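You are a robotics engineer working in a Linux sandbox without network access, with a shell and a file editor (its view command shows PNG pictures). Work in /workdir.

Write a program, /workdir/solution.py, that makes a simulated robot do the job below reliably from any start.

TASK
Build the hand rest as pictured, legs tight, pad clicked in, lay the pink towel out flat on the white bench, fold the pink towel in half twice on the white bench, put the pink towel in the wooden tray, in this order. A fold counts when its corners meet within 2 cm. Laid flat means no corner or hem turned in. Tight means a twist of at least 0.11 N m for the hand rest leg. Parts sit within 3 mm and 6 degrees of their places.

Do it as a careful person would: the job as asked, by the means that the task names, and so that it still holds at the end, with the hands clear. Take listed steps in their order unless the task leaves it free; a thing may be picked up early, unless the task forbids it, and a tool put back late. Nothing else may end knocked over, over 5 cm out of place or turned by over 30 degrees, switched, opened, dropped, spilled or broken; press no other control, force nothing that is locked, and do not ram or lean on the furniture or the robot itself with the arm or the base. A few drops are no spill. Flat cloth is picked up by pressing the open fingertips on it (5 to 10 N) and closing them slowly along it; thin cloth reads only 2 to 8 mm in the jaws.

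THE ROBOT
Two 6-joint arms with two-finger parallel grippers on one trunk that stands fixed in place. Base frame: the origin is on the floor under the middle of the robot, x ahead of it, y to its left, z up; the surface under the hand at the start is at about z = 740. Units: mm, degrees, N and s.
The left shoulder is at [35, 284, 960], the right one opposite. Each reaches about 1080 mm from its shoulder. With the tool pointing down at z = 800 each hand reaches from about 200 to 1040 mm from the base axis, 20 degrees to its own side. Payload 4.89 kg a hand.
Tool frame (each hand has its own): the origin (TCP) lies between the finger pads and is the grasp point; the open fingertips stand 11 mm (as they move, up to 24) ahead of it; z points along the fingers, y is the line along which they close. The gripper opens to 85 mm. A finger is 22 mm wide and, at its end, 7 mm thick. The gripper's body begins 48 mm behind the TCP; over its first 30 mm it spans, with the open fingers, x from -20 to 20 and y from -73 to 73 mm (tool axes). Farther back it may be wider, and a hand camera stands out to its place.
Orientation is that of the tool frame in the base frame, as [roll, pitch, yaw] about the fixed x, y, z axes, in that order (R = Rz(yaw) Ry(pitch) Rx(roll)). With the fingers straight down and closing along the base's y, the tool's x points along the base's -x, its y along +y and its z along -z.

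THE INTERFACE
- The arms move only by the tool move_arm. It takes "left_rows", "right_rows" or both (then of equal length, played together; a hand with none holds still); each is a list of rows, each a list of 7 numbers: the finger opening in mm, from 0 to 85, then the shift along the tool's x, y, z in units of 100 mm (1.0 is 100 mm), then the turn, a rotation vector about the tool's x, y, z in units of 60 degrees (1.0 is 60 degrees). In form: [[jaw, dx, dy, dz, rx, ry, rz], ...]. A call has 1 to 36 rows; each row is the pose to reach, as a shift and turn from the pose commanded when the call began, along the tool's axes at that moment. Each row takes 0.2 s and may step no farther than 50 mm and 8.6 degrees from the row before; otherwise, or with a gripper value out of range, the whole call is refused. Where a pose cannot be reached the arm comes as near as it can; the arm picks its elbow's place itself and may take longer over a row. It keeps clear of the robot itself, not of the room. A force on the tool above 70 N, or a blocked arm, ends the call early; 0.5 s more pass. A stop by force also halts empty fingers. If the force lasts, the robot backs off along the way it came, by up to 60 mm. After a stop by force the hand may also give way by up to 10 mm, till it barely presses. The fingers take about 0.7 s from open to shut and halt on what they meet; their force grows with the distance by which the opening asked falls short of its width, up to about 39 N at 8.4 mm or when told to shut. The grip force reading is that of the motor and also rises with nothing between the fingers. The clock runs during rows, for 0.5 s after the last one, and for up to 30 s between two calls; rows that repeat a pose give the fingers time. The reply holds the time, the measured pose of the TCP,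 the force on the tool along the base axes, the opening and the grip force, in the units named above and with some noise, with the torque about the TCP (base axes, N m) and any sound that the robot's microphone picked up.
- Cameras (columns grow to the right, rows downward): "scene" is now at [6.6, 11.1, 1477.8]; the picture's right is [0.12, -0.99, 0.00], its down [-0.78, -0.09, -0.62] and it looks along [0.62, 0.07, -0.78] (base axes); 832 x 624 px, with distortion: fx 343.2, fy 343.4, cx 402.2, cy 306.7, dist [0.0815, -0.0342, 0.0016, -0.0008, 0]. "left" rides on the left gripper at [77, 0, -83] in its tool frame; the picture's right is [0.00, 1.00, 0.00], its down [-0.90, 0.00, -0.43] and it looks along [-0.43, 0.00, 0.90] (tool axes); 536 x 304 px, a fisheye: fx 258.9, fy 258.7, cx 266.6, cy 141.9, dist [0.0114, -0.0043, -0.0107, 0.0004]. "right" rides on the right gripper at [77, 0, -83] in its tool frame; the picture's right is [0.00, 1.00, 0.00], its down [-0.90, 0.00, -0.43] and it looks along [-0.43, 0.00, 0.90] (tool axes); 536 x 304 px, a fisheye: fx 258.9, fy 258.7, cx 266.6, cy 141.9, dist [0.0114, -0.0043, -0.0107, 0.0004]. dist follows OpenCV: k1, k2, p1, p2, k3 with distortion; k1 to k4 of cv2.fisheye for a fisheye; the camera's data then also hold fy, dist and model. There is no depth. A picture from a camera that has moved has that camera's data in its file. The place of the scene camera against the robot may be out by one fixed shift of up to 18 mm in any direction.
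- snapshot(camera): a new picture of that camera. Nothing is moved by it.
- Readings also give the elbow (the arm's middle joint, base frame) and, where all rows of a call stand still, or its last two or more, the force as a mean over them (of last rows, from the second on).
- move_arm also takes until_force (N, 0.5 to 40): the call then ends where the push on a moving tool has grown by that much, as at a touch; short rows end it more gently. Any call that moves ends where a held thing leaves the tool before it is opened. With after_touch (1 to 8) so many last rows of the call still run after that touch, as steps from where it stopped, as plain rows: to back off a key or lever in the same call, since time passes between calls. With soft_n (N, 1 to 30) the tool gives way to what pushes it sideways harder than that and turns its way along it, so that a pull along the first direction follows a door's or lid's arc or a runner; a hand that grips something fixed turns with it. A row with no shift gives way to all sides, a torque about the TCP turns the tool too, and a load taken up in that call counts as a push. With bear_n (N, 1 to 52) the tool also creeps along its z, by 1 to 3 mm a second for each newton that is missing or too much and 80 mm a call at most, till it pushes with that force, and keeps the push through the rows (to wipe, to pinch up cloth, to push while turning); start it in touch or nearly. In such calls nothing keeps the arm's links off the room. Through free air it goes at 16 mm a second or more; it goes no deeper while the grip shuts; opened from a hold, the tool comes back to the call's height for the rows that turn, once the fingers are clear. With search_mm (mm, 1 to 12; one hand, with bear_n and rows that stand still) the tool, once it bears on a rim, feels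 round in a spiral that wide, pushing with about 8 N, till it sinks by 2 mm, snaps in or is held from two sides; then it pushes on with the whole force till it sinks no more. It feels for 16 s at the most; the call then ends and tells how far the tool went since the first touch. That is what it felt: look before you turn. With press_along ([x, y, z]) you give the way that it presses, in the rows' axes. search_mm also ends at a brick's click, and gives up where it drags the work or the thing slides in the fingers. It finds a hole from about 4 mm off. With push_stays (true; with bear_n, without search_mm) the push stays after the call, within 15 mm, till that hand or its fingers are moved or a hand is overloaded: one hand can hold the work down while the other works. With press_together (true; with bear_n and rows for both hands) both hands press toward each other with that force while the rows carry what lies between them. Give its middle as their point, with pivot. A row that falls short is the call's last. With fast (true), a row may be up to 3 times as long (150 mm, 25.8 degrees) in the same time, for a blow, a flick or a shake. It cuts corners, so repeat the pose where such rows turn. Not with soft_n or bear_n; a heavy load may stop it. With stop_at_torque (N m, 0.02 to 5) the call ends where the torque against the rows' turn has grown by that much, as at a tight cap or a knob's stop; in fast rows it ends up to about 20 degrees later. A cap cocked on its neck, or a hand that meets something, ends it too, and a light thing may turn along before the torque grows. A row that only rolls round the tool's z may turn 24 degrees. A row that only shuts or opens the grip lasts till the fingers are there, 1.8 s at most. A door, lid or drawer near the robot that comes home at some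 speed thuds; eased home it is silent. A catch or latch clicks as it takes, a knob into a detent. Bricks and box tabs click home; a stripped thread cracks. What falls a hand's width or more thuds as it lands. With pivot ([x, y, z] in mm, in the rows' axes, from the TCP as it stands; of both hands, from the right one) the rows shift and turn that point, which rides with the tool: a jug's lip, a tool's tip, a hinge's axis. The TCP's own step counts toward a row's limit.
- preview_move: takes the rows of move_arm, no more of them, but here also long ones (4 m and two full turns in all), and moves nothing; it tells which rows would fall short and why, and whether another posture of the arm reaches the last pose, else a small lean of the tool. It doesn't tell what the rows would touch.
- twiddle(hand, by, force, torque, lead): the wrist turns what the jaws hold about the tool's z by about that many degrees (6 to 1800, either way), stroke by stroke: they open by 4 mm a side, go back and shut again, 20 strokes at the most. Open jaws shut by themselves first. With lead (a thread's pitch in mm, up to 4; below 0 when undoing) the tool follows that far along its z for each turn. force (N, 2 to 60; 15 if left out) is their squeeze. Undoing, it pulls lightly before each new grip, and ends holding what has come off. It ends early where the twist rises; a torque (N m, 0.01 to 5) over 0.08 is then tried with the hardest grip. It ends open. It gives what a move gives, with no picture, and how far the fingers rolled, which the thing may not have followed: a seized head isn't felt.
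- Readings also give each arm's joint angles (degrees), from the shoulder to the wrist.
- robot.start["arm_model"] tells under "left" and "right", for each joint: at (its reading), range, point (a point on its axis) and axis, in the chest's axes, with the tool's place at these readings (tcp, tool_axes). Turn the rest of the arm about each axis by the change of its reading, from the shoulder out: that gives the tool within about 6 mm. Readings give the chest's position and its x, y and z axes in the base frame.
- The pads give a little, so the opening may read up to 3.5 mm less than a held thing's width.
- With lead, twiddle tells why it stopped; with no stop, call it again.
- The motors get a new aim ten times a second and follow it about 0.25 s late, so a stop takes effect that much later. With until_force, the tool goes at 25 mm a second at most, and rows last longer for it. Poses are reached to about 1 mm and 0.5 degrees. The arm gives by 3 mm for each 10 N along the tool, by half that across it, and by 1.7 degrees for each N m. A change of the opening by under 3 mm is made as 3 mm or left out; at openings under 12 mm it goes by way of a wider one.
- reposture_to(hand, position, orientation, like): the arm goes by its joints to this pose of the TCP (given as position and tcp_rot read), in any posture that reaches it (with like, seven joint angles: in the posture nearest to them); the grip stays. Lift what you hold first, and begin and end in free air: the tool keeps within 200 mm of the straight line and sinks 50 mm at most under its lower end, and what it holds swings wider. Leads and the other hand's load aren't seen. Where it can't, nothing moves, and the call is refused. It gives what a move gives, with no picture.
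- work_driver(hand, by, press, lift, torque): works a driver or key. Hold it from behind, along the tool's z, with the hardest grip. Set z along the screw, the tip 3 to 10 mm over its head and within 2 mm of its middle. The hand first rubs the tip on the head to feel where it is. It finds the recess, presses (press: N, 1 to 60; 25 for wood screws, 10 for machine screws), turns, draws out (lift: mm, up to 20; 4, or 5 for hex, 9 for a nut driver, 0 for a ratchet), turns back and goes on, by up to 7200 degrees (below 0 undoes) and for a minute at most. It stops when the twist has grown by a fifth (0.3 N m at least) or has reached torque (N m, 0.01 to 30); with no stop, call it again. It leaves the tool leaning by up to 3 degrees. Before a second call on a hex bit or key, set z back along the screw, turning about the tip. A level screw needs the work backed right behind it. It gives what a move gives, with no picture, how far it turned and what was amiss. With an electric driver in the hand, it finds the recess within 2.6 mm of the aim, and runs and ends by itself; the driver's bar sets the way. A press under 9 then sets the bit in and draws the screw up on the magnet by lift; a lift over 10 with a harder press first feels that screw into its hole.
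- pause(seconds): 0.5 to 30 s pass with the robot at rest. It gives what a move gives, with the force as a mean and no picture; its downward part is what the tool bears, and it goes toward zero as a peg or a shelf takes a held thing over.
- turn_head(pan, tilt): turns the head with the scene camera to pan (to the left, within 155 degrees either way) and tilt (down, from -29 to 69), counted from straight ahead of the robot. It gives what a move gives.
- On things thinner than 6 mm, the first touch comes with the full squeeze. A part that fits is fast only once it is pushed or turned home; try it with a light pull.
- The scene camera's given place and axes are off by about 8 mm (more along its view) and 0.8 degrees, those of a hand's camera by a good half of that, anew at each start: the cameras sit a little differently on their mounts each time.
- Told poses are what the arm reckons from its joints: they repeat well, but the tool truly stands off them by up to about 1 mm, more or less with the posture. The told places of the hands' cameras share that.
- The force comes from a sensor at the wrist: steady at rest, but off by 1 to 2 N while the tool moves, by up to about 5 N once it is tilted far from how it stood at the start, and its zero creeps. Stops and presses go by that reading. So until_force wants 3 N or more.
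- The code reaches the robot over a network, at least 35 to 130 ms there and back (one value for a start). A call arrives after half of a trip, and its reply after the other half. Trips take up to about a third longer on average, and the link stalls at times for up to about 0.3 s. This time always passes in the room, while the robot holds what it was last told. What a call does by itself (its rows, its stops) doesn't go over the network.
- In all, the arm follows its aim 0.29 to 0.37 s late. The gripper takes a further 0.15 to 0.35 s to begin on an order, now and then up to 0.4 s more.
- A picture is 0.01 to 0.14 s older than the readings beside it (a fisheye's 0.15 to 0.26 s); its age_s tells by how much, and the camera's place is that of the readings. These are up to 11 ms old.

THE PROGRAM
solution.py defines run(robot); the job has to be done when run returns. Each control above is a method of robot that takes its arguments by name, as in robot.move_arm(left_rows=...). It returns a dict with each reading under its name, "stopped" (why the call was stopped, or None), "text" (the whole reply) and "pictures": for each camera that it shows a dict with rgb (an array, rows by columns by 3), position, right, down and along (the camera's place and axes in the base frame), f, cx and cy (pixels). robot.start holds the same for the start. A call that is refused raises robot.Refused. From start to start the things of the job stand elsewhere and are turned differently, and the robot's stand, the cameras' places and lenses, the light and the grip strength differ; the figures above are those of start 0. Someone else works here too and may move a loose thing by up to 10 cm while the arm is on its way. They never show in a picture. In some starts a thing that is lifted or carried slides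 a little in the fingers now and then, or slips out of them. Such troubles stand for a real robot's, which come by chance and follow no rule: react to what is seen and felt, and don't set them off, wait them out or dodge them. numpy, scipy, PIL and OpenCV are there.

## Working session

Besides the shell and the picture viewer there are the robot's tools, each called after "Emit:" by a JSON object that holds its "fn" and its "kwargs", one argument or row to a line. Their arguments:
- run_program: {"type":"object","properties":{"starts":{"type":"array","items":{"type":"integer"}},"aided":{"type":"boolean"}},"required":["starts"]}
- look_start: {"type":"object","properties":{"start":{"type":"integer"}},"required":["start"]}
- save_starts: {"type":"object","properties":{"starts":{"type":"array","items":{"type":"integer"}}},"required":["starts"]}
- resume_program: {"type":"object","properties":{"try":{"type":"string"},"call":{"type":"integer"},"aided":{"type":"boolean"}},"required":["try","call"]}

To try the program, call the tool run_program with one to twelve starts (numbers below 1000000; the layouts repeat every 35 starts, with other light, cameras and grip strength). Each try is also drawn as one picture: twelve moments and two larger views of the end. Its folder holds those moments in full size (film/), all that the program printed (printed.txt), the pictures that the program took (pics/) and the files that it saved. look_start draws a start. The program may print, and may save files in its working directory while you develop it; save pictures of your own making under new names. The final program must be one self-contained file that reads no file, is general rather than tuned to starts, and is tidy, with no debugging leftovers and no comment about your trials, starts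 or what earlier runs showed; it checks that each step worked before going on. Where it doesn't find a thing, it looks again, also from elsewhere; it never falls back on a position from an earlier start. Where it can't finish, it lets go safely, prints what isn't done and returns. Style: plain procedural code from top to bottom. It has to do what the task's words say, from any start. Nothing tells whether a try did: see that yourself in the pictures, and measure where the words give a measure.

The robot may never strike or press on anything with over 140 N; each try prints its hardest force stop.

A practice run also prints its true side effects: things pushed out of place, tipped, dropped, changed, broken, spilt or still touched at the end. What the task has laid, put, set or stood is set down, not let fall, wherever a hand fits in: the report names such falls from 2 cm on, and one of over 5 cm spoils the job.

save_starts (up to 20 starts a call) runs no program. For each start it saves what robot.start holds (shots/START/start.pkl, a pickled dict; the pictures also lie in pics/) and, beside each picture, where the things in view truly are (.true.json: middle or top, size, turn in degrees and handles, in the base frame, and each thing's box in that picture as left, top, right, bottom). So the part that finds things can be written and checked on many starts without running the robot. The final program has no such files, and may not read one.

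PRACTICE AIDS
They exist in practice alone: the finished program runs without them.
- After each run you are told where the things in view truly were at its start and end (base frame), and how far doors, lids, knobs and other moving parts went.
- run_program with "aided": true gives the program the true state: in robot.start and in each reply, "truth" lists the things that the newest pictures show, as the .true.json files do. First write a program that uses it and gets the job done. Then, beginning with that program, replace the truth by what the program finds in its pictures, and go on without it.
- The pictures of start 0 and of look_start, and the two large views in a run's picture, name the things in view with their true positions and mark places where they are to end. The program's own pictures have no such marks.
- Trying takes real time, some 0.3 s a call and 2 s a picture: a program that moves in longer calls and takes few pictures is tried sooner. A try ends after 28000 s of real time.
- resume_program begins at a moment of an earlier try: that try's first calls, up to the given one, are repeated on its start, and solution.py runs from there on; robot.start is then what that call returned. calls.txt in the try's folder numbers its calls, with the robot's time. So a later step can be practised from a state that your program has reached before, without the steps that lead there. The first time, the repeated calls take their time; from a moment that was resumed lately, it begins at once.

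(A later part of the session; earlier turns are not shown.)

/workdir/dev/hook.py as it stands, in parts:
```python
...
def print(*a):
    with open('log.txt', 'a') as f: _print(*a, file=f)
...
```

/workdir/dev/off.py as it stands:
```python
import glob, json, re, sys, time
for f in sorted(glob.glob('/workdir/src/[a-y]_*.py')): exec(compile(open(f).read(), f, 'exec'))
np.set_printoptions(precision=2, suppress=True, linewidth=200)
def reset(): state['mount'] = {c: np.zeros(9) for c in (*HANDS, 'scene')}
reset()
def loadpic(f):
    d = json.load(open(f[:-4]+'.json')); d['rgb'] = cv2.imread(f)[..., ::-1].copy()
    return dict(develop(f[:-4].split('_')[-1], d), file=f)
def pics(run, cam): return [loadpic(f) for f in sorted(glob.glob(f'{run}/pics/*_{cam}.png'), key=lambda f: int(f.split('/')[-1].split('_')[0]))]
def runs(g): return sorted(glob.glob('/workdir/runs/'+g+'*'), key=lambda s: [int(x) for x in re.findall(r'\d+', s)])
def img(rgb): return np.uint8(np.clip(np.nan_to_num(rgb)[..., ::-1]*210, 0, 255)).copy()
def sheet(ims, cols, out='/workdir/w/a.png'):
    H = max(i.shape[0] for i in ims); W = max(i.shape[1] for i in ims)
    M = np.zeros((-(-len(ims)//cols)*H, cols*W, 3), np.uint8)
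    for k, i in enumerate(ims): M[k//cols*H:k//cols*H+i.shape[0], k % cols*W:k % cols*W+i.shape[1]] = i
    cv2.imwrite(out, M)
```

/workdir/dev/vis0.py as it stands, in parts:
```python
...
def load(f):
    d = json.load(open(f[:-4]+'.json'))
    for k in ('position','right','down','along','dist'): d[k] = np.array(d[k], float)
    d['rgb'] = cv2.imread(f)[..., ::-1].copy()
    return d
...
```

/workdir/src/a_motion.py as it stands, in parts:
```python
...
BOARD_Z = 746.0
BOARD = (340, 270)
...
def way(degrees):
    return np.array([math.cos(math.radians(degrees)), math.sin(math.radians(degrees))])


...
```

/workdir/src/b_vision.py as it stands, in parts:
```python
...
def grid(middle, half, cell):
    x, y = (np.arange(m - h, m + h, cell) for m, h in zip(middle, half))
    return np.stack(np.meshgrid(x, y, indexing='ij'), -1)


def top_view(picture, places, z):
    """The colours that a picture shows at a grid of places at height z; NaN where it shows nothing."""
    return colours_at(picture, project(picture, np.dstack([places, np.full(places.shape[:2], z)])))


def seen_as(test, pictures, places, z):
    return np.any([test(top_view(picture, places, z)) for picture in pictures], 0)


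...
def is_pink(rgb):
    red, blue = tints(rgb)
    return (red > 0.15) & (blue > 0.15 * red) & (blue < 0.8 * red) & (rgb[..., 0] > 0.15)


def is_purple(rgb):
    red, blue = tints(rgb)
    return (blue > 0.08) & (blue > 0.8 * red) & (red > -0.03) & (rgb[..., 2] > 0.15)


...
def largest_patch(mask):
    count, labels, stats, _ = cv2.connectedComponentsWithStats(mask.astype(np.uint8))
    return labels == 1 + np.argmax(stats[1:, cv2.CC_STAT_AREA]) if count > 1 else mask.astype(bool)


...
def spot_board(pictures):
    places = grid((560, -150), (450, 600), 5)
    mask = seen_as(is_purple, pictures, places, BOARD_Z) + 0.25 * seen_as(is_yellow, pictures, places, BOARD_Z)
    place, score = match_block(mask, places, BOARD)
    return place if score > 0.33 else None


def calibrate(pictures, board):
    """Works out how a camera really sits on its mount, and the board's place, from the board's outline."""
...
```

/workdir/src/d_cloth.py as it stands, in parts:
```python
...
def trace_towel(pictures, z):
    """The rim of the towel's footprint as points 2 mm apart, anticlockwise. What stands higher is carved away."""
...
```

```bash
cd /workdir; wc -l dev/e*.py; for f in dev/e4.py dev/e5.py dev/e6.py; do echo "## $f"; cat $f | cut -c1-220; done; for r in runs/008_start20 runs/009_start20 runs/010_start20; do echo "## $r"; cat $r/printed.txt $r/log.txt 2>/dev/null | cut -c1-200 | tail -25; done
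```

```text
   26 dev/e1.py
   29 dev/e2.py
   63 dev/e3.py
   53 dev/e4.py
   94 dev/e5.py
   41 dev/e6.py
  306 total
## dev/e4.py
def unit(v): v = np.asarray(v, float); return v/np.linalg.norm(v)
def ang(v): return math.degrees(math.atan2(v[1], v[0]))
def wrap(a): return (a+180) % 360-180
def corners(cam='scene'):
    snap(cam); tt('pink towel')
    return np.array(things('pink towel')[0]['own_corners'])
def pinch(spots, w=40, force=6):
    """spots: {hand: (xy, R)}"""
    move({h: [([*g, 860], R, w), ([*g, 745+tip(w)+4], None, None, 30)] for h, (g, R) in spots.items()})
    jaws({h: [w]*3 for h in spots}, bear_n=force)
    for h in spots: show(h, 'bear')
    jaws({h: list(np.arange(w-8, 14, -8))+[0] for h in spots}, bear_n=force)
    for h in spots: show(h, 'pinch'); snap(h)
def park(): 
    move({h: [([*aim(h)[0][:2], 900],)] for h in HANDS})
    move({'left': [([S['xe']+270, S['yc']+60, 1020], down(-90, -15), 85)], 'right': [([450, -300, 1000], down(0), 85)]})
def run(robot):
    begin(robot); k = which(robot)
    b = things('purple work board')[0]['centre']; tr = [t for t in things('wooden tray') if 'centre' in t][0]
    a = math.radians(tr['yaw']); ty = tr['centre'][1]-100*abs(math.sin(a))-135*abs(math.cos(a))
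    xe = S['xe'] = b[0]-200; yc = S['yc'] = (b[1]+135+ty)/2
    print('lane', xe, yc, ty-b[1]-135)
    tw = things('pink towel')[0]
    c = np.array(tw['own_corners'][0]); d = unit((np.array(tw['centre'])-c)[:2])
    pinch({'left': (c[:2]+d*22, down(ang(d)))})
    move({'left': [([*c[:2], 900], None, None, 30), ([xe+70, yc, 1250], down(-170, 0), None, 40)]}, hold=3, turn=8.5); show('left', 'hang')
    corners()
    move({'left': [([xe+90, yc, 1200],), ([xe+490, yc, 800], down(-170, -20), None, 30)]}); show('left', 'strip')
    go('right', [xe+150, yc, 950], down(0, -25))
    C = corners('right'); snap('scene')
    d = unit((C[0]-C[2])[:2])
    pinch({'right': (C[2, :2]+d*22, down(ang(d)))})
    move({'left': [([xe+430, yc+110, 1010], None, None, 30)], 'right': [([xe+70, yc+110, 1010], down(0, -20), None, 30)]}, hold=2)
    show('left', 'diag'); show('right', 'diag'); corners()
    go('right', [xe+0, yc+110, 1010], step=5, until_force=4); show('left', 'stretch'); show('right', 'stretch'); corners()
    pl, pr = aim('left')[0], aim('right')[0]+[8, 0, 0]
    move({'left': [(pl+[0, 0, -30],), (pl+[0, -250, -230], None, None, 25)], 'right': [(pr+[0, 0, -30],), (pr+[0, -250, -230], None, None, 25)]})
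    jaws({'left': [50], 'right': [50]})
    park(); C = corners('left'); snap('scene')
    i, j = (0, 3) if k % 2 else (2, 1)
    if C[i, 1] < C[j, 1]: i, j = j, i
    e = unit((C[i]-C[j])[:2]); n = np.array([-e[1], e[0]])
    if n @ (C.mean(0)-C[i])[:2] < 0: n = -n
    yl = ang(e)-180; yr = yl if yl > -125 else yl+180
    pinch({'left': (C[i, :2]-e*16+n*15, down(yl)), 'right': (C[j, :2]+e*16+n*15, down(yr))})
    fr = -90 if yr == yl else 90
    move({'left': [([*aim('left')[0][:2], 900], None, None, 30), ([xe+50, yc+85, 1160], down(-90))], 'right': [([*aim('right')[0][:2], 900], None, None, 30), ([xe+50, yc-85, 1160], down(fr))]}, hold=2)
    show('left', 'edge'); show('right', 'edge'); corners()
    move({'left': [([xe+50, yc+120, 1160],)], 'right': [([xe+50, yc-120, 1160],)]}, step=3, until_force=3); show('left', 'stretch'); show('right', 'stretch'); corners()
    move({h: [([xe+70, aim(h)[0][1], 1120],), ([xe+450, aim(h)[0][1], 775], None, None, 25), ([xe+470, aim(h)[0][1], 770],)] for h in HANDS})
    show('left', 'laid'); show('right', 'laid'); corners()
    jaws({'left': [45], 'right': [45]})
    park(); C = corners('left'); snap('scene')
## dev/e5.py
def unit(v): v = np.asarray(v, float); return v/np.linalg.norm(v)
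def ang(v): return math.degrees(math.atan2(v[1], v[0]))
def wrap(a): return (a+180) % 360-180
def corners(cam='scene'):
    snap(cam); tt('pink towel')
    if not things('pink towel'): snap('scene'); tt('pink towel')
    return np.array(things('pink towel')[0]['own_corners'])
def pinch(spots, w=40, force=6, top=745, pic=False):
    move({h: [([*g, 880], R, w), ([*g, top+tip(w)+2], None, None, 30)] for h, (g, R) in spots.items()})
    jaws({h: [w]*2+list(np.arange(w-10, 14, -10))+[0] for h in spots}, bear_n=force)
    for h in spots:
        show(h, 'pinch')
        if pic: snap(h)
def look(c, z=1000):
    move({'left': [([*aim('left')[0][:2], max(900, aim('left')[0][2])],), ([c[0]+60, c[1], z], down(0, -15), 85)], 'right': [([*aim('right')[0][:2], max(900, aim('right')[0][2])],), ([450, S['yb']-120, 1000], down(0), 85
    C = corners('left'); snap('scene'); return C
def run(robot):
    begin(robot); k = which(robot)
    V = [3, 4, 5, 6, 8, 13, 19, 20, 24, 15, 25, 11].index(k)
    w1, b1 = [(40, 15), (30, 12), (40, 8)][V % 3]; lean1 = [0, 30][V//3 % 2]
    w2, b2 = [(50, 30), (50, 20), (64, 38)][V % 3]; lean2 = [0, 30][V//6]; frac = [0.5, 0.4][V//3 % 2]
    ridge = [0, 90][V % 2]
    print('variant', (w1, b1, lean1), (w2, b2, lean2, frac), ridge)
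    b = things('purple work board')[0]['centre']; tr = [t for t in things('wooden tray') if 'centre' in t][0]
    a = math.radians(tr['yaw']); ty = tr['centre'][1]-100*abs(math.sin(a))-135*abs(math.cos(a))
    xe = b[0]-200; yb = S['yb'] = b[1]+135; x0 = max(xe+25, 290); yc = yb+140+min(55, (ty-yb-280)*0.6)
    tw = things('pink towel')[0]
    c = np.array(tw['own_corners'][0]); d = unit((np.array(tw['centre'])-c)[:2])
    pinch({'left': (c[:2]+d*18, down(ang(-d)))})
    move({'left': [([*c[:2], 900], None, None, 30), ([x0, yb+130, 1260], down(0, 0), None, 40)]}, hold=3, turn=8.5); show('left', 'hang')
    corners()
    move({'left': [([x0+20, yb+130, 1225],), ([x0+140, yb+130, 1150], None, None, 30), ([x0+500, yb+130, 820], down(0, 25), None, 30)]}); show('left', 'strip')
    go('right', [x0+150, yb+130, 930], down(0, -25))
    C = corners('right')
    d = unit((C[0]-C[2])[:2])
    pinch({'right': (C[2, :2]+d*20, down(ang(d)))})
    move({'left': [([x0+440, yb+150, 1030], None, None, 30), ([x0+425, yb+270, 1030],)], 'right': [([x0+50, yb+150, 1030], down(0, 0), None, 30), ([x0+15, yb+270, 1030],)]})
    go('right', [x0-30, yb+270, 1030], step=5, until_force=3); show('right', 'stretch'); corners()
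    pl, pr = aim('left')[0], aim('right')[0]+[12, 0, 0]
    move({h: [(p+[0, -10, -40],), (p+[0, -70, -90], None, None, 25), (p+[0, -235, -245], None, None, 25)] for h, p in zip(HANDS, (pl, pr))})
    jaws({'left': [50]})
    move({'left': [(aim('left')[0]+[0, 0, 120],), ([x0+240, yb+220, 950], down(0, -15), 85)]})
    C = corners('left'); snap('scene')
    e = unit((C[1]-C[2])[:2]); n = np.array([e[1], -e[0]])
    pinch({'left': (C[1, :2]-e*16+n*15, down(ang(e)))}, pic=True)
    move({'left': [([*aim('left')[0][:2], 920], None, None, 30), ([x0+50, yc+110, 1160], down(70))], 'right': [([*aim('right')[0][:2], 920], None, None, 30), ([x0+50, yc-110, 1160], down(90))]})
    xs = max(x0-60, 235)
    move({'left': [([xs, yc+112, 1160], down(90))], 'right': [([xs, yc-112, 1160],)]})
    move({'left': [([xs, yc+140, 1160],)], 'right': [([xs, yc-140, 1160],)]}, step=3, until_force=3); show('left', 'stretch'); show('right', 'stretch'); corners()
    ys = {'left': aim('left')[0][1]-4, 'right': aim('right')[0][1]+4}
    move({h: [([xs+15, ys[h], 1120],), ([xs+100, ys[h], 1060], None, None, 20), ([x0+335, ys[h], 785], None, None, 25), ([x0+340, ys[h], 776],)] for h in HANDS})
    show('left', 'laid'); show('right', 'laid')
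    jaws({'left': [45], 'right': [45]})
    C = look([x0+184, yc], 1060)
    if things('pink towel')[0]['lies_open'] < 0.9: return
    o = np.argsort(C[:, 0]); near = sorted(o[:2], key=lambda i: -C[i, 1]); far = sorted(o[2:], key=lambda i: -C[i, 1])
    def grips(C, pair, b):
        e = unit((C[pair[0]]-C[pair[1]])[:2]); n = np.array([e[1], -e[0]])
        return {'left': (C[pair[0], :2]-e*16+n*b, down(ang(e))), 'right': (C[pair[1], :2]+e*16+n*b, down(ang(-e)))}
    G = grips(C, far, -b1); pinch(G, w1, pic=True)
    T = grips(C, near, b1+w1)
    move({h: [([*(G[h][0]+(T[h][0]-G[h][0])*f), z], None, None, 25) for f, z in ((0.02, 790), (0.4, 875), (0.6, 875))] for h in HANDS}); show('left', 'mid')
    C = corners('left'); snap('right'); snap('scene')
    T = grips(C, near, b1+w1/2)
    L = Rot.from_euler('y', -lean1, degrees=True).as_matrix()
    def tcp(xy, z, R): return np.array([*xy, z])-R[:, 2]*24
    move({h: [(tcp(T[h][0]+[25, 0], 780, L @ T[h][1]), L @ T[h][1], None, 20), (tcp(T[h][0], 757, L @ T[h][1]), None, None, 12)] for h in HANDS}); show('left', 'land'); show('right', 'land')
    corners('left')
    jaws({'left': [40], 'right': [40]}); corners('left')
    print('FOLD1'); C = look([x0+100, yc], 950)
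    print('ERR1', [(C[f]-C[n_]).tolist() for f, n_ in zip(far, near)])
    s = 1 if lean2 else 0; sg = 1 if s == 0 else -1
    def grip2(C, i, b):
        e = unit((C[near[0]]-C[near[1]])[:2]); n = np.array([e[1], -e[0]])
        return (C[near[i], :2]+C[far[i], :2])/2+n*184*frac+e*b*(1 if i else -1), down(ang(n))
    g, R = grip2(C, s, b2); t0, _ = grip2(C, 1-s, b2+w2/2); C0 = C
    pinch({'left': (g, R)}, w2, 7, 750, True)
    move({'left': [([*(g+(t0-g)*f), z], None, None, 25) for f, z in ((0.02, 795), (0.35, 845), (0.5, 845))]}); show('left', 'mid')
    C = corners('left'); snap('scene')
    t = t0+(C-C0)[near[1-s], :2]
    L = Rot.from_euler('x', -lean2, degrees=True).as_matrix()
    move({'left': [(tcp(t+[0, 15*sg], 800, L @ R), L @ R, None, 20), (tcp(t, 767, L @ R), None, None, 12)]}); show('left', 'land'); corners('left')
    jaws({'left': [w2]}); corners('left')
    print('FOLD2'); C = look(things('pink towel')[0]['centre'], 900)
    print('ERR2', (C-C[near[1-s]]).tolist())
    m = things('pink towel')[0]['centre']
    yaw = ang(-R[:, 0])
    pinch({'left': (m[:2], down(yaw-ridge))}, 85, 8, 765, True)
    go('left', aim('left')[0]+[0, 0, 130], step=25); show('left', 'lifted'); corners('left'); snap('scene')
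    tc = tr['centre']
    move({'left': [([tc[0], tc[1], 890], down(tr['yaw']+90-ridge), None, 30), ([tc[0], tc[1], 795], None, None, 15)]}); show('left', 'in tray'); corners('left')
    jaws({'left': [60, 85]})
    print('TRAY'); C = look(tc, 900)
    print('ERR3', (C-C[near[1-s]]).tolist())
## dev/e6.py
def look(c, tag, z=900):
    move({'left': [([*aim('left')[0][:2], 880],), ([c[0]+30, c[1], z], down(0, -15), 85)]})
    C = corners('left'); snap('right'); report(tag); return C
def tilted(R, e, tilt): return Rot.from_rotvec(np.array([e[1], -e[0], 0])*-tilt, degrees=True).as_matrix() @ R
def lay(ends, e, tilt, L, z0=740, drag=30, obs='right'):
    Rt = {h: tilted(R, e, tilt) for h, (g, R) in ends.items()}
    def path(*pts): return {h: [(tcp(ends[h][0]-e*b, z0+z, Rt[h]), Rt[h], None, s) for b, z, s in pts] for h in ends}
    move(path((L+drag, L+25, 25)), hold=2); corners('left'); snap(obs)
    move(path((L+drag-60, L-25, 15))); corners('left'); snap(obs)
    move(path((50, 75, 15), (0, 15, 15))); corners('left'); snap(obs); show('left', 'laid')
    P = {h: aim(h)[0] for h in ends}
    move({h: [(P[h]+[0, 0, 4], None, 30)] for h in ends}, hold=2)
    move({h: [(P[h]-Rt[h][:, 2]*50+[0, 0, 4], None, None, 15), (P[h]-Rt[h][:, 2]*50+[0, 0, 100],)] for h in ends})
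def run(robot):
    begin(robot)
    C = corners('left')[:, :2]
    o = np.argsort(C[:, 0]); a, b = C[o[:2]].mean(0), C[o[2:]].mean(0); n = unit(b-a); e = np.array([-n[1], n[0]])
    R = down(ang(n))
    G = {'left': (b-n*20, R), 'right': (a+n*20, R)}
    go('left', [*G['left'][0], 900], R)
    pinch(G, 40, 6)
    move({h: [([*G[h][0], 930], None, None, 20)] for h in HANDS}); show('left', 'up'); show('right', 'up')
    lay({h: (G[h][0]+e*60, R) for h in HANDS}, e, 30, 140, obs='scene')
    m = (a+b)/2
    go('right', [m[0]-20, m[1]-240, 950], down(90, 22), 85); go('right', [m[0]-20, m[1]-240, 850])
    C = look(m, 'FOLD1', 1000)[:, :2]
    a, b = C[o[:2]].mean(0), C[o[2:]].mean(0); n = unit(b-a); e = np.array([-n[1], n[0]])
    mid = (a+b)/2+e*62; R = down(ang(-e))
    pinch({'left': (mid, R)}, 50, 7, 750); snap('right')
    go('left', [*mid, 975], step=20); corners('left'); snap('right')
    lay({'left': (mid-n*90, R)}, -n, 30, 184)
    look(mid, 'FOLD2')
    for tilt, w in ((20, 55),):
        m = np.array(things('pink towel')[0]['centre'][:2]); g = m-n*80-e*5
        Rt = tilted(R, -n, tilt)
        z = 742+(w/2+7)*math.sin(math.radians(tilt))
        move({'left': [(tcp(g, 850, Rt), Rt, w), (np.array([*g, z])-Rt[:, 2]*tip(w), None, None, 25)]}); snap('right'); show('left', 'at')
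        jaws({'left': [w]*2+list(np.arange(w-10, 14, -10))+[0]}, bear_n=6); snap('right'); show('left', 'spine'); corners('left')
        go('left', tcp(g+n*80, 950, Rt), step=20)
        lay({'left': (g, R)}, -n, 20, 184)
        look(m, 'CARRY')
## runs/008_start20
FOLD2 spread 46 [[18, 12, 0], [-5, -28, 0], [-12, -12, 26]] top 776 open 0.26 c [524.0, 13.0, 755.0]
CARRY 90 spread 52 [[-19, -7, 0], [8, 16, 2], [-43, 7, 19]] top 779 open 0.25 c [523.0, 14.0, 757.0]
CARRY 0 spread 63 [[3, -50, 0], [16, 12, 5], [-3, -45, 29]] top 793 open 0.21 c [521.0, 9.0, 761.0]
   TRUE pink towel [522.0, 5.0, 746.0]    [[435.0, 146.0, 745.0], [443.0, 147.0, 757.0], [430.0, -126.0, 757.0], [425.0, -131.0, 743.0]] 0.52 759.0 {}
pinch t 97.5 real 23 [513.6, 5.1, 770.9] [-179.9, 0.0, 177.8] F [0.1, -0.9, 8.0] T [-0.04, -0.04, 0.0] w 8.5 34.7 []
   TRUE pink towel [520.0, 9.0, 814.0]    [[435.0, 29.0, 743.0], [458.0, 45.0, 749.0], [436.0, -21.0, 766.0], [433.0, 2.0, 743.0]] 0.1 893.0 {}
   TRUE pink towel [522.0, -2.0, 770.0]    [[435.0, -10.0, 743.0], [454.0, -2.0, 743.0], [422.0, -53.0, 765.0], [433.0, -23.0, 742.0]] 0.21 814.0 {}
   TRUE pink towel [523.0, 26.0, 756.0]    [[435.0, -9.0, 743.0], [455.0, 2.0, 743.0], [424.0, -22.0, 776.0], [428.0, -35.0, 745.0]] 0.24 778.0 {}
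laid t 104.5 real 115 [516.1, 76.3, 779.3] [-179.7, 0.3, 177.8] F [-0.7, -1.3, 5.0] T [-0.13, -0.04, 0.0] w 8.1 31.9 []
   TRUE pink towel [524.0, 13.0, 755.0]    [[436.0, -29.0, 743.0], [454.0, -17.0, 743.0], [424.0, -41.0, 769.0], [431.0, -57.0, 743.0]] 0.26 776.0 {}
FOLD2 spread 46 [[18, 12, 0], [-5, -28, 0], [-12, -12, 26]] top 776 open 0.26 c [524.0, 13.0, 755.0]
pinch t 118.2 real 185 [523.9, 13.3, 777.9] [179.7, 0.1, 87.5] F [-0.3, -0.8, 9.8] T [-0.1, -0.08, -0.05] w 18.1 34.3 []
   TRUE pink towel [525.0, 13.0, 837.0]    [[509.0, -53.0, 787.0], [521.0, -35.0, 798.0], [476.0, -42.0, 809.0], [494.0, -59.0, 792.0]] 0.12 887.0 {}
   TRUE pink towel [524.0, 14.0, 763.0]    [[493.0, -51.0, 743.0], [507.0, -38.0, 748.0], [448.0, -19.0, 765.0], [475.0, -53.0, 744.0]] 0.17 800.0 {}
down t 122.0 real 254 [524.3, 12.9, 787.3] [179.9, 0.0, 87.5] F [-0.7, 0.2, 4.3] T [-0.11, -0.13, -0.01] w 17.8 33.5 []
   TRUE pink towel [523.0, 14.0, 757.0]    [[480.0, -52.0, 743.0], [488.0, -36.0, 745.0], [437.0, -45.0, 762.0], [461.0, -59.0, 743.0]] 0.25 779.0 {}
CARRY 90 spread 52 [[-19, -7, 0], [8, 16, 2], [-43, 7, 19]] top 779 open 0.25 c [523.0, 14.0, 757.0]
pinch t 134.7 real 312 [523.7, 13.7, 777.1] [179.7, -0.2, 177.5] F [-0.5, 2.0, 10.3] T [-0.09, -0.02, -0.05] w 18.5 32.3 []
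   TRUE pink towel [521.0, 14.0, 848.0]    [[444.0, -18.0, 804.0], [455.0, 2.0, 807.0], [444.0, -38.0, 841.0], [445.0, -35.0, 814.0]] 0.14 890.0 {}
   TRUE pink towel [521.0, 12.0, 764.0]    [[441.0, -16.0, 743.0], [453.0, 1.0, 746.0], [447.0, -46.0, 768.0], [450.0, -50.0, 743.0]] 0.17 800.0 {}
down t 138.5 real 376 [521.9, 14.3, 786.4] [179.8, -0.3, 177.5] F [-0.2, 0.2, 1.0] T [-0.1, 0.01, -0.02] w 18.1 30.5 []
   TRUE pink towel [521.0, 9.0, 761.0]    [[439.0, -10.0, 743.0], [455.0, 2.0, 748.0], [436.0, -55.0, 772.0], [442.0, -60.0, 743.0]] 0.21 793.0 {}
CARRY 0 spread 63 [[3, -50, 0], [16, 12, 5], [-3, -45, 29]] top 793 open 0.21 c [521.0, 9.0, 761.0]
## runs/009_start20
FOLD2 spread 48 [[-32, -22, 1], [-36, -32, 7], [-41, -8, 21]] top 777 open 0.26 c [511.0, 9.0, 755.0]
CARRY spread 51 [[-44, -13, 1], [-48, -18, 7], [-51, 6, 18]] top 779 open 0.25 c [508.0, 22.0, 756.0]
   TRUE pink towel [522.0, 5.0, 746.0]    [[435.0, 146.0, 745.0], [443.0, 147.0, 757.0], [430.0, -126.0, 757.0], [425.0, -131.0, 743.0]] 0.52 759.0 {}
pinch t 95.6 real 24 [498.9, 5.9, 771.3] [180.0, 0.1, 177.6] F [0.6, -1.1, 7.6] T [-0.06, -0.09, 0.0] w 8.5 35.3 []
   TRUE pink towel [509.0, 7.0, 845.0]    [[426.0, 17.0, 781.0], [452.0, 42.0, 788.0], [431.0, -25.0, 804.0], [425.0, -2.0, 782.0]] 0.1 926.0 {}
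   TRUE pink towel [504.0, -108.0, 837.0]    [[438.0, -82.0, 767.0], [467.0, -77.0, 771.0], [417.0, -112.0, 806.0], [428.0, -97.0, 772.0]] 0.12 918.0 {}
   TRUE pink towel [510.0, -59.0, 793.0]    [[430.0, -58.0, 743.0], [467.0, -47.0, 743.0], [422.0, -51.0, 761.0], [421.0, -68.0, 743.0]] 0.15 868.0 {}
   TRUE pink towel [511.0, 10.0, 755.0]    [[421.0, -44.0, 743.0], [453.0, -23.0, 742.0], [412.0, -30.0, 763.0], [417.0, -54.0, 749.0]] 0.25 779.0 {}
laid t 105.2 real 127 [500.6, 80.7, 773.1] [-144.8, -0.2, 177.8] F [-1.3, -3.2, 1.9] T [0.1, -0.13, 0.05] w 7.0 32.5 []
   TRUE pink towel [511.0, 9.0, 755.0]    [[420.0, -45.0, 743.0], [452.0, -23.0, 742.0], [411.0, -31.0, 763.0], [416.0, -55.0, 749.0]] 0.26 777.0 {}
FOLD2 spread 48 [[-32, -22, 1], [-36, -32, 7], [-41, -8, 21]] top 777 open 0.26 c [511.0, 9.0, 755.0]
at t 112.8 real 164 [493.1, 77.1, 769.8] [-160.0, -0.1, 177.5] F [-1.3, -0.9, 1.2] T [0.12, -0.1, 0.02] w 55.1 0.0 []
spine t 117.3 real 188 [493.5, 75.6, 770.9] [-159.6, 0.1, 177.5] F [0.1, -2.6, 9.5] T [-0.11, -0.11, 0.01] w 9.2 35.5 []
   TRUE pink towel [510.0, 23.0, 756.0]    [[417.0, -25.0, 743.0], [450.0, -5.0, 742.0], [408.0, -8.0, 762.0], [412.0, -34.0, 750.0]] 0.24 779.0 {}
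   TRUE pink towel [502.0, -102.0, 844.0]    [[426.0, -83.0, 787.0], [467.0, -64.0, 784.0], [408.0, -114.0, 826.0], [422.0, -95.0, 788.0]] 0.12 925.0 {}
   TRUE pink towel [508.0, -51.0, 798.0]    [[431.0, -29.0, 743.0], [469.0, -27.0, 743.0], [413.0, -59.0, 775.0], [424.0, -38.0, 743.0]] 0.14 875.0 {}
   TRUE pink towel [507.0, 23.0, 757.0]    [[414.0, -25.0, 743.0], [458.0, -12.0, 742.0], [409.0, -7.0, 760.0], [411.0, -30.0, 750.0]] 0.23 782.0 {}
laid t 126.9 real 273 [493.1, 80.8, 774.7] [-155.2, -0.1, 177.8] F [-1.0, -1.9, 0.5] T [0.05, -0.12, 0.0] w 8.9 34.0 []
   TRUE pink towel [508.0, 22.0, 756.0]    [[413.0, -27.0, 743.0], [457.0, -14.0, 742.0], [406.0, -8.0, 760.0], [409.0, -32.0, 749.0]] 0.25 779.0 {}
CARRY spread 51 [[-44, -13, 1], [-48, -18, 7], [-51, 6, 18]] top 779 open 0.25 c [508.0, 22.0, 756.0]
## runs/010_start20
up t 76.0 real 52 [779.4, -14.4, 926.3] [-179.9, 0.0, 176.5] F [-0.3, 0.5, -0.6] T [-0.05, -0.03, 0.02] w 4.1 34.4 []
up t 76.0 real 52 [446.1, 4.7, 928.1] [179.8, 0.2, 176.6] F [-0.1, 0.2, -0.3] T [-0.01, -0.04, 0.01] w 3.7 34.7 []
   TRUE pink towel [604.0, -122.0, 837.0]    [[417.0, -111.0, 778.0], [787.0, -134.0, 776.0], [789.0, -172.0, 786.0], [418.0, -134.0, 783.0]] 0.18 915.0 {}
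   TRUE pink towel [607.0, -62.0, 790.0]    [[416.0, -74.0, 743.0], [790.0, -99.0, 743.0], [795.0, -109.0, 745.0], [420.0, -82.0, 744.0]] 0.23 865.0 {}
   TRUE pink towel [610.0, -6.0, 746.0]    [[416.0, -52.0, 743.0], [792.0, -73.0, 743.0], [797.0, -79.0, 748.0], [420.0, -58.0, 748.0]] 0.5 764.0 {}
laid t 83.0 real 144 [783.2, 58.2, 772.5] [-150.1, -0.1, 176.7] F [-1.0, -1.7, -0.2] T [0.14, -0.12, 0.04] w 4.1 35.4 []
   TRUE pink towel [610.0, -6.0, 747.0]    [[416.0, -51.0, 743.0], [792.0, -73.0, 743.0], [797.0, -79.0, 748.0], [420.0, -57.0, 749.0]] 0.5 769.0 {}
FOLD1 spread 382 [[376, -22, 0], [381, -28, 5], [4, -6, 6]] top 769 open 0.50 c [610.0, -6.0, 747.0]
pinch t 101.0 real 200 [609.8, -3.5, 770.9] [-179.7, -0.3, 86.8] F [-0.4, 1.4, 8.3] T [0.02, 0.04, 0.02] w 8.5 33.5 []
   TRUE pink towel [607.0, -3.0, 872.0]    [[599.0, -51.0, 774.0], [606.0, -58.0, 777.0], [622.0, -76.0, 785.0], [577.0, -57.0, 782.0]] 0.07 968.0 {}
   TRUE pink towel [742.0, -11.0, 870.0]    [[728.0, -51.0, 769.0], [734.0, -56.0, 772.0], [734.0, -78.0, 787.0], [713.0, -55.0, 772.0]] 0.09 964.0 {}
   TRUE pink towel [686.0, -7.0, 823.0]    [[686.0, -53.0, 743.0], [696.0, -56.0, 743.0], [709.0, -85.0, 744.0], [673.0, -63.0, 743.0]] 0.11 914.0 {}
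   TRUE pink towel [592.0, -2.0, 752.0]    [[678.0, -55.0, 743.0], [687.0, -59.0, 743.0], [684.0, -76.0, 755.0], [662.0, -68.0, 743.0]] 0.26 775.0 {}
laid t 111.8 real 324 [507.2, 2.8, 773.9] [149.4, 0.0, 86.7] F [2.3, -0.9, 3.7] T [0.12, 0.13, 0.06] w 8.5 33.1 []
   TRUE pink towel [592.0, -1.0, 752.0]    [[678.0, -55.0, 743.0], [687.0, -59.0, 743.0], [684.0, -76.0, 753.0], [662.0, -68.0, 743.0]] 0.27 771.0 {}
FOLD2 spread 27 [[9, -4, 0], [-16, -13, 0], [6, -21, 10]] top 771 open 0.27 c [592.0, -1.0, 752.0]
at t 123.0 real 370 [504.1, -0.4, 770.0] [160.0, 0.1, 86.6] F [0.3, -0.2, 1.8] T [0.03, 0.16, 0.03] w 55.1 0.2 []
spine t 127.5 real 410 [505.5, -1.1, 771.5] [159.7, 0.2, 86.6] F [0.1, -1.8, 9.9] T [0.01, 0.08, -0.02] w 10.4 31.4 []
   TRUE pink towel [579.0, -1.0, 753.0]    [[666.0, -56.0, 743.0], [672.0, -60.0, 744.0], [665.0, -78.0, 758.0], [649.0, -69.0, 743.0]] 0.26 775.0 {}
   TRUE pink towel [729.0, -13.0, 873.0]    [[723.0, -62.0, 778.0], [731.0, -62.0, 779.0], [740.0, -91.0, 798.0], [709.0, -67.0, 777.0]] 0.09 969.0 {}
   TRUE pink towel [670.0, -8.0, 826.0]    [[686.0, -65.0, 743.0], [692.0, -65.0, 742.0], [687.0, -89.0, 752.0], [672.0, -71.0, 743.0]] 0.1 919.0 {}
   TRUE pink towel [580.0, -3.0, 753.0]    [[669.0, -64.0, 744.0], [673.0, -63.0, 748.0], [660.0, -85.0, 759.0], [656.0, -71.0, 743.0]] 0.26 778.0 {}
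laid t 138.5 real 527 [503.2, -0.7, 775.4] [159.6, 0.0, 86.6] F [2.2, -0.6, 4.8] T [0.07, -0.02, 0.01] w 9.6 27.7 []
   TRUE pink towel [579.0, -3.0, 752.0]    [[669.0, -64.0, 744.0], [674.0, -63.0, 748.0], [660.0, -85.0, 757.0], [656.0, -71.0, 743.0]] 0.27 769.0 {}
CARRY spread 26 [[13, 7, 1], [18, 8, 5], [4, -14, 14]] top 769 open 0.27 c [579.0, -3.0, 752.0]
```

```bash
cd /workdir; bash dev/L 015_start138 200 | head -20; cat > /tmp/w2.py <<'E'
exec(open('/workdir/dev/off.py').read())
P=pics('/workdir/runs/015_start138','right')[:2]
places = grid((560, -150), (450, 600), 2.5)
ims=[]
for p in P:
    v=top_view(p,places,746); m=is_purple(v); im=img(v); ims.append(im[::-1,::-1].copy()); im2=im.copy(); im2[m]=(0,255,0); ims.append(im2[::-1,::-1].copy())
sheet(ims,2)
E
python3 /tmp/w2.py
```

```text
TRUE hand rest deck [595.0, -297.0, 754.0] 0.0 0
TRUE hand rest leg [421.0, -182.0, 780.0] -60.0 0
TRUE hand rest leg [468.0, -233.0, 780.0] 174.0 0
TRUE wrist pad [579.0, -436.0, 762.0] 39.0 4
TRUE towel [[468,98,743],[607,48,743],[479,-71,744],[522,147,749]] [827.0, 0.19]
TRUE purple work board [550.0, -295.0, 747.0] -90.0 0
TRUE hand rest base [595.0, -203.0, 756.0] 0.0 0
TRUE wooden tray [498.0, 409.0, 754.0] -89.0 0
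#1 t1 {'seconds': 0.5} 
#3 t5 {'pan': -15, 'tilt': 55} 
match_block (  (340 270)) -> ([525.0,-320.0,-90.0] 0.56350535)
match_block (  (340 270)) -> ([500.0,-310.0,-90.0] 0.60169864)
calibrate ( [500.0,-310.0,-90.0]) -> ([516.2,-327.2,-89.8] 0.28)
calibrate ( [500.0,-310.0,-90.0]) -> ([507.5,-312.5,-90.0] 0.20)
Traceback (most recent call last):
File "solution.py", line 953, in run
survey()
~~~~~~^^
File "solution.py", line 404, in survey
state['board'] = first_found((board for board, quality in results if quality > 0.3),
```

View /workdir/w/a.png

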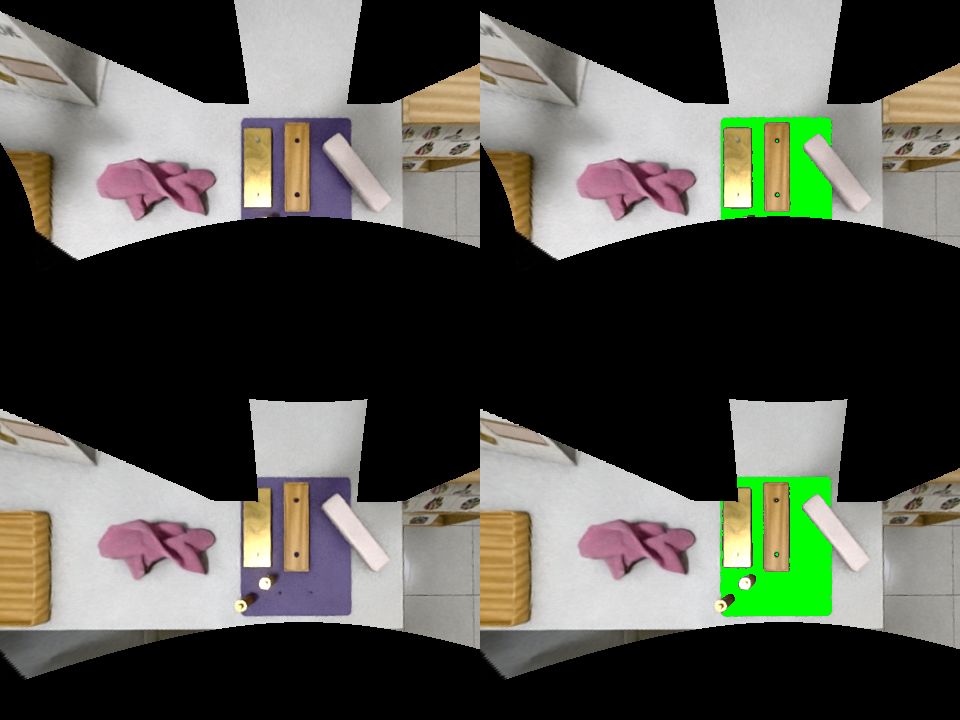

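```bash
cd /workdir; python3 - <<'E'
import re
f='src/b_vision.py'; s=open(f).read()
s=s.replace("""    mask = seen_as(is_purple, pictures, places, BOARD_Z) + 0.25 * seen_as(is_yellow, pictures, places, BOARD_Z)
    place, score = match_block(mask, places, BOARD)
    return place if score > 0.33 else None
""","""    purple = cv2.medianBlur(seen_as(is_purple, pictures, places, BOARD_Z).astype(np.uint8), 3)
    parts = seen_as(is_yellow, pictures, places, BOARD_Z) & cv2.dilate(purple, np.ones((31, 31)))
    place, score = match_block(cv2.morphologyEx(purple | parts, cv2.MORPH_CLOSE, np.ones((15, 15))), places, BOARD)
    return place if score > 0.5 else None
""")
s=re.sub(r"def largest_patch.*?\n\n\n","",s,flags=re.S,count=1)
open(f,'w').write(s)
E
cat > /tmp/w3.py <<'E'
exec(open('/workdir/dev/off.py').read())
def tb(s):
    T=json.load(open(glob.glob(f'/workdir/shots/{s%35}/pics/*scene*.true.json')[0]))['things']
    return np.array([t for t in T if t['name']=='purple work board'][0]['centre'][:2])
mb=match_block
def match_block(*a):
    r=mb(*a); sc.append(round(float(r[1]),2)); return r
for r in runs('013')+runs('015'):
    s=int(r.split('start')[-1]); sc=[]
    fs=lambda c:sorted(glob.glob(f'{r}/pics/*_{c}.png'))
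    a=spot_board([loadpic(fs('scene')[1])]); b=spot_board([loadpic(f) for f in fs('right')[1:3]])
    print(s,[None if x is None else x-np.r_[tb(s),0] for x in (a,b)],sc)
E
python3 /tmp/w3.py; bash dev/L 015_start109 160 | grep -n -A3 -B3 "unmoved.*False"; grep -n "snap\|unmoved" runs/015_start109/log.txt | grep -B1 "False";  grep -n "snap\|unmoved" runs/015_start128/log.txt | grep -B1 "False"; ls runs/015_start109/pics | grep png | tail -22 | tr '\n' ' '
```

```text
74 [array([20.,  5., -3.]), array([-5., 10.,  0.])] [0.86, 0.95]
76 [array([-5.,  5.,  0.]), array([0., 0., 0.])] [0.79, 0.94]
79 [array([-90., -10.,   0.]), array([  0., -10.,   0.])] [0.84, 0.88]
80 [array([20., 15.,  0.]), None] [0.87, 0.0]
81 [array([-10., -10.,   0.]), array([  0., -10.,   0.])] [0.91, 0.99]
87 [array([25.,  5.,  0.]), None] [0.83, 0.0]
89 [array([ 5., -5.,  0.]), None] [0.83, 0.0]
95 [array([10.,  5.,  0.]), array([0., 0., 0.])] [0.86, 0.94]
96 [array([15.,  5.,  0.]), None] [0.84, 0.0]
103 [array([35., 10.,  0.]), array([0., 0., 0.])] [0.78, 0.95]
105 [array([5., 5., 0.]), array([-5.,  5.,  0.])] [0.87, 0.89]
107 [array([-70., -10.,   0.]), array([0., 0., 0.])] [0.8, 0.83]
109 [array([-10., -15.,   0.]), array([ 5.,  5., -3.])] [0.88, 0.85]
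111 [array([-60.,  20.,   0.]), array([-5.,  0.,  0.])] [0.76, 0.95]
112 [array([-65.,  -5.,   0.]), array([0., 0., 0.])] [0.8, 0.97]
116 [array([0., 5., 0.]), array([0., 0., 0.])] [0.88, 0.99]
123 [array([5., 5., 0.]), array([0., 5., 0.])] [0.78, 0.82]
124 [array([35., 10.,  0.]), array([-5.,  0.,  0.])] [0.75, 0.9]
128 [array([-5., 25.,  0.]), array([-5.,  0.,  0.])] [0.75, 1.0]
138 [array([30., 10.,  0.]), array([ 5., 15.,  0.])] [0.77, 0.79]
118-fold_lengthwise () -> None
119-RESULT fold1 [[692, 196, 745], [314, 193, 743], [312, 204, 746], [689, 207, 749]]
120-rectangle () -> ([500.9,139.5,-0.6] [383.4,147.6] 12.41)
121:towel_unmoved (left ) -> False
122-pinch ({left:[501.0,147.5,773.0,89.4,0.0,0.0]}  50) -> ()
123-fold_across () -> None
124-RESULT fold2 [[692, 196, 745], [314, 193, 743], [312, 204, 746], [689, 207, 749]]
168:      #145 snap left
169:  towel_unmoved (left <(520, 2)>) -> False
106:      #89 snap right
107: towel_unmoved (right <(680, 2)>) -> False
--
117:      #102 snap right
118: towel_unmoved (right <(629, 2)>) -> False
--
128:      #115 snap right
129: towel_unmoved (right <(691, 2)>) -> False
--
139:      #128 snap right
140: towel_unmoved (right <(782, 2)>) -> False
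131_left.png 133_left.png 138_left.png 139_right.png 152_left.png 154_left.png 156_left.png 159_right.png 160_left.png 171_left.png 173_left.png 176_left.png 178_left.png 180_left.png 182_left.png 184_left.png 186_left.png 189_left.png 191_left.png 203_left.png 205_left.png 207_left.png 
```

```bash
cd /workdir; cat > /tmp/w4.py <<'E'
exec(open('/workdir/dev/off.py').read())
ims=[]
for run,cam,nums in (('015_start109','left',[178]),('015_start128','right',None)):
    run='/workdir/runs/'+run; reset()
    L=pics(run,'left'); R=pics(run,'right')
    b,q=calibrate(R[3:7],spot_board(R[1:3])); b,q=calibrate(L[1:4],b)
    num=lambda p:int(p['file'].split('/')[-1].split('_')[0])
    for p in ([p for p in L if num(p) in nums] if nums else R[-4:-1]):
        three=[x for x in L if num(x)<num(p)-1][-3:]
        rim=trace_towel(three,743); places=grid(p['position'],(220,220),1)
        rgb=top_view(p,places,743); im=img(rgb); im[~is_pink(rgb)&(rgb[...,1]>0.6)]//=np.uint8([2,1,2])
        cv2.polylines(im,[np.int32((rim-places[0,0])[:,::-1])],True,(255,0,0))
        ims+=[cv2.imread(p['file']),im[::-1,::-1].copy()]
sheet([cv2.resize(i,None,fx=.7,fy=.7) for i in ims],4)
E
python3 /tmp/w4.py
```

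```text
(no output)
```

View /workdir/w/a.png

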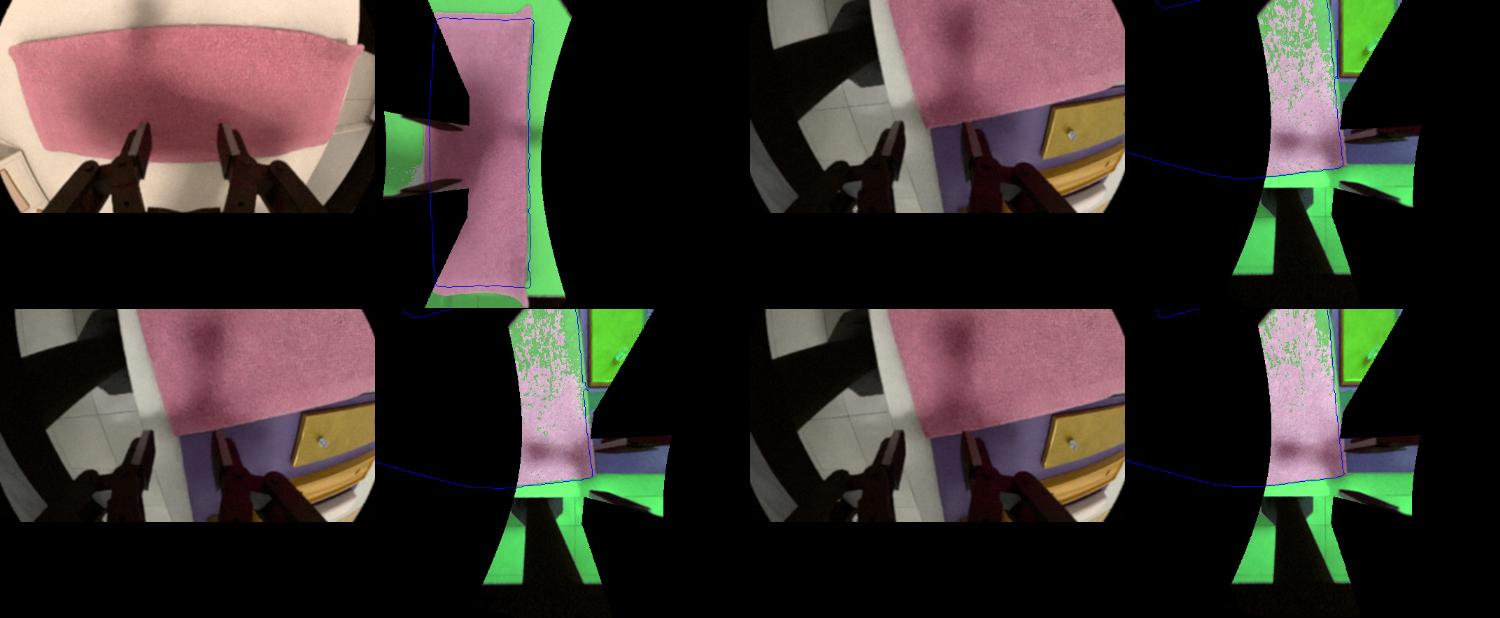

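```bash
cd /workdir; cat > /tmp/w5.py <<'E'
exec(open('/workdir/dev/off.py').read())
for run,cam in (('015_start109','left'),('015_start128','right'),('014_start76','right')):
    out=[]
    for f in sorted(glob.glob(f'/workdir/runs/{run}/pics/*_{cam}.png'))[:22]:
        rgb=cv2.imread(f)[...,::-1]; z=json.load(open(f[:-4]+'.json'))['position'][2]
        px=rgb[::4,::4].reshape(-1,3); w=np.median(px[np.argsort(px.min(1))[-len(px)//4:]],0)
        out.append(f'{z:.0f}:{w[1]:.0f},{w[0]/w[1]:.2f},{w[2]/w[1]:.2f}')
    print(run,' '.join(out))
E
python3 /tmp/w5.py
```

```text
015_start109 1107:230,1.10,0.89 1146:197,1.12,0.88 1027:208,1.12,0.88 1046:223,1.11,0.88 1196:214,1.11,0.88 1176:220,1.11,0.87 1167:233,1.09,0.88 1166:215,1.12,0.88 1166:218,1.11,0.88 899:230,1.10,0.89 1166:219,1.11,0.88 1165:234,1.09,0.88 1167:228,1.11,0.88 899:221,1.11,0.88 1166:235,1.08,0.88 1166:211,1.12,0.88 1167:206,1.11,0.88 884:202,1.12,0.88 1166:215,1.12,0.88 1166:198,1.12,0.88 1166:210,1.11,0.88 883:198,1.12,0.88
015_start128 1131:219,1.02,0.93 1206:217,1.02,0.93 1206:199,1.02,0.93 1196:226,1.01,0.93 987:206,1.01,0.94 966:205,1.01,0.93 1196:181,1.02,0.93 899:223,1.02,0.93 863:166,1.02,0.93 885:131,1.31,0.99 883:129,1.31,1.00 884:128,1.29,0.99 884:130,1.31,0.99
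014_start76 1125:239,1.06,0.90 1206:228,1.07,0.89 1207:222,1.07,0.89 1197:209,1.07,0.89 987:217,1.07,0.89 967:226,1.07,0.89 1196:225,1.07,0.90 1185:239,1.06,0.90 1186:219,1.07,0.89 976:214,1.07,0.89 1186:239,1.06,0.90 1186:229,1.07,0.90 977:227,1.07,0.89 1186:236,1.07,0.89 1187:220,1.07,0.90 977:240,1.06,0.89 1186:230,1.07,0.90 1186:222,1.07,0.90 1186:227,1.07,0.89 1186:210,1.07,0.90 976:210,1.08,0.90 1186:207,1.07,0.89
```

```bash
cd /workdir; cat > /tmp/w6.py <<'E'
exec(open('/workdir/dev/off.py').read())
LF={}
for s in range(35):
    T=[t for f in glob.glob(f'/workdir/shots/{s}/pics/*.true.json') for t in json.load(open(f))['things']]
    bd=[t for t in T if t['name']=='purple work board'][0]['centre']
    L=[t for t in T if t['name']=='leaflet']
    if L:
        l=L[0]; o=np.array([bd[0]-200,bd[1]+135]); c=np.array(l['centre'][:2])-o
        K=[c+a*l['size'][0]/2*way(l['yaw'])+b*l['size'][1]/2*way(l['yaw']+90) for a in(1,-1) for b in (1,-1)]
        K=sorted(K,key=lambda k:k[1])[:2]; K=sorted(K,key=lambda k:k[0])
        print(s,'xe',o[0],'right-front',K[0].round(),'right-top',np.mean(K,0).round(),'yaw',l['yaw'])
E
python3 /tmp/w6.py
```

```text
3 xe 300.0 right-front [438. 340.] right-top [534. 330.] yaw -96.0
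4 xe 300.0 right-front [470. 288.] right-top [566. 271.] yaw -100.0
5 xe 300.0 right-front [384. 341.] right-top [480. 331.] yaw -96.0
6 xe 200.0 right-front [531. 304.] right-top [627. 314.] yaw -84.0
8 xe 300.0 right-front [452. 362.] right-top [549. 359.] yaw -92.0
9 xe 350.0 right-front [459. 325.] right-top [555. 335.] yaw -84.0
10 xe 350.0 right-front [505. 281.] right-top [601. 279.] yaw -91.0
12 xe 350.0 right-front [446. 357.] right-top [542. 357.] yaw -90.0
13 xe 300.0 right-front [457. 345.] right-top [554. 352.] yaw -86.0
14 xe 350.0 right-front [442. 343.] right-top [538. 352.] yaw -85.0
15 xe 250.0 right-front [530. 327.] right-top [625. 344.] yaw -80.0
16 xe 300.0 right-front [527. 289.] right-top [623. 299.] yaw -84.0
17 xe 250.0 right-front [454. 339.] right-top [550. 339.] yaw -90.0
18 xe 350.0 right-front [372. 358.] right-top [469. 355.] yaw -92.0
19 xe 200.0 right-front [390. 350.] right-top [485. 335.] yaw -99.0
22 xe 300.0 right-front [450. 363.] right-top [546. 357.] yaw -94.0
23 xe 300.0 right-front [506. 234.] right-top [602. 237.] yaw -88.0
24 xe 350.0 right-front [377. 344.] right-top [473. 354.] yaw -84.0
25 xe 350.0 right-front [494. 349.] right-top [591. 349.] yaw -90.0
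26 xe 250.0 right-front [445. 349.] right-top [541. 336.] yaw -98.0
27 xe 300.0 right-front [447. 359.] right-top [540. 332.] yaw -106.0
28 xe 350.0 right-front [441. 343.] right-top [538. 350.] yaw -86.0
29 xe 350.0 right-front [405. 356.] right-top [501. 359.] yaw -88.0
30 xe 250.0 right-front [540. 286.] right-top [635. 306.] yaw -78.0
31 xe 300.0 right-front [465. 326.] right-top [560. 342.] yaw -81.0
33 xe 350.0 right-front [400. 357.] right-top [495. 339.] yaw -101.0
34 xe 300.0 right-front [393. 354.] right-top [488. 343.] yaw -97.0
```

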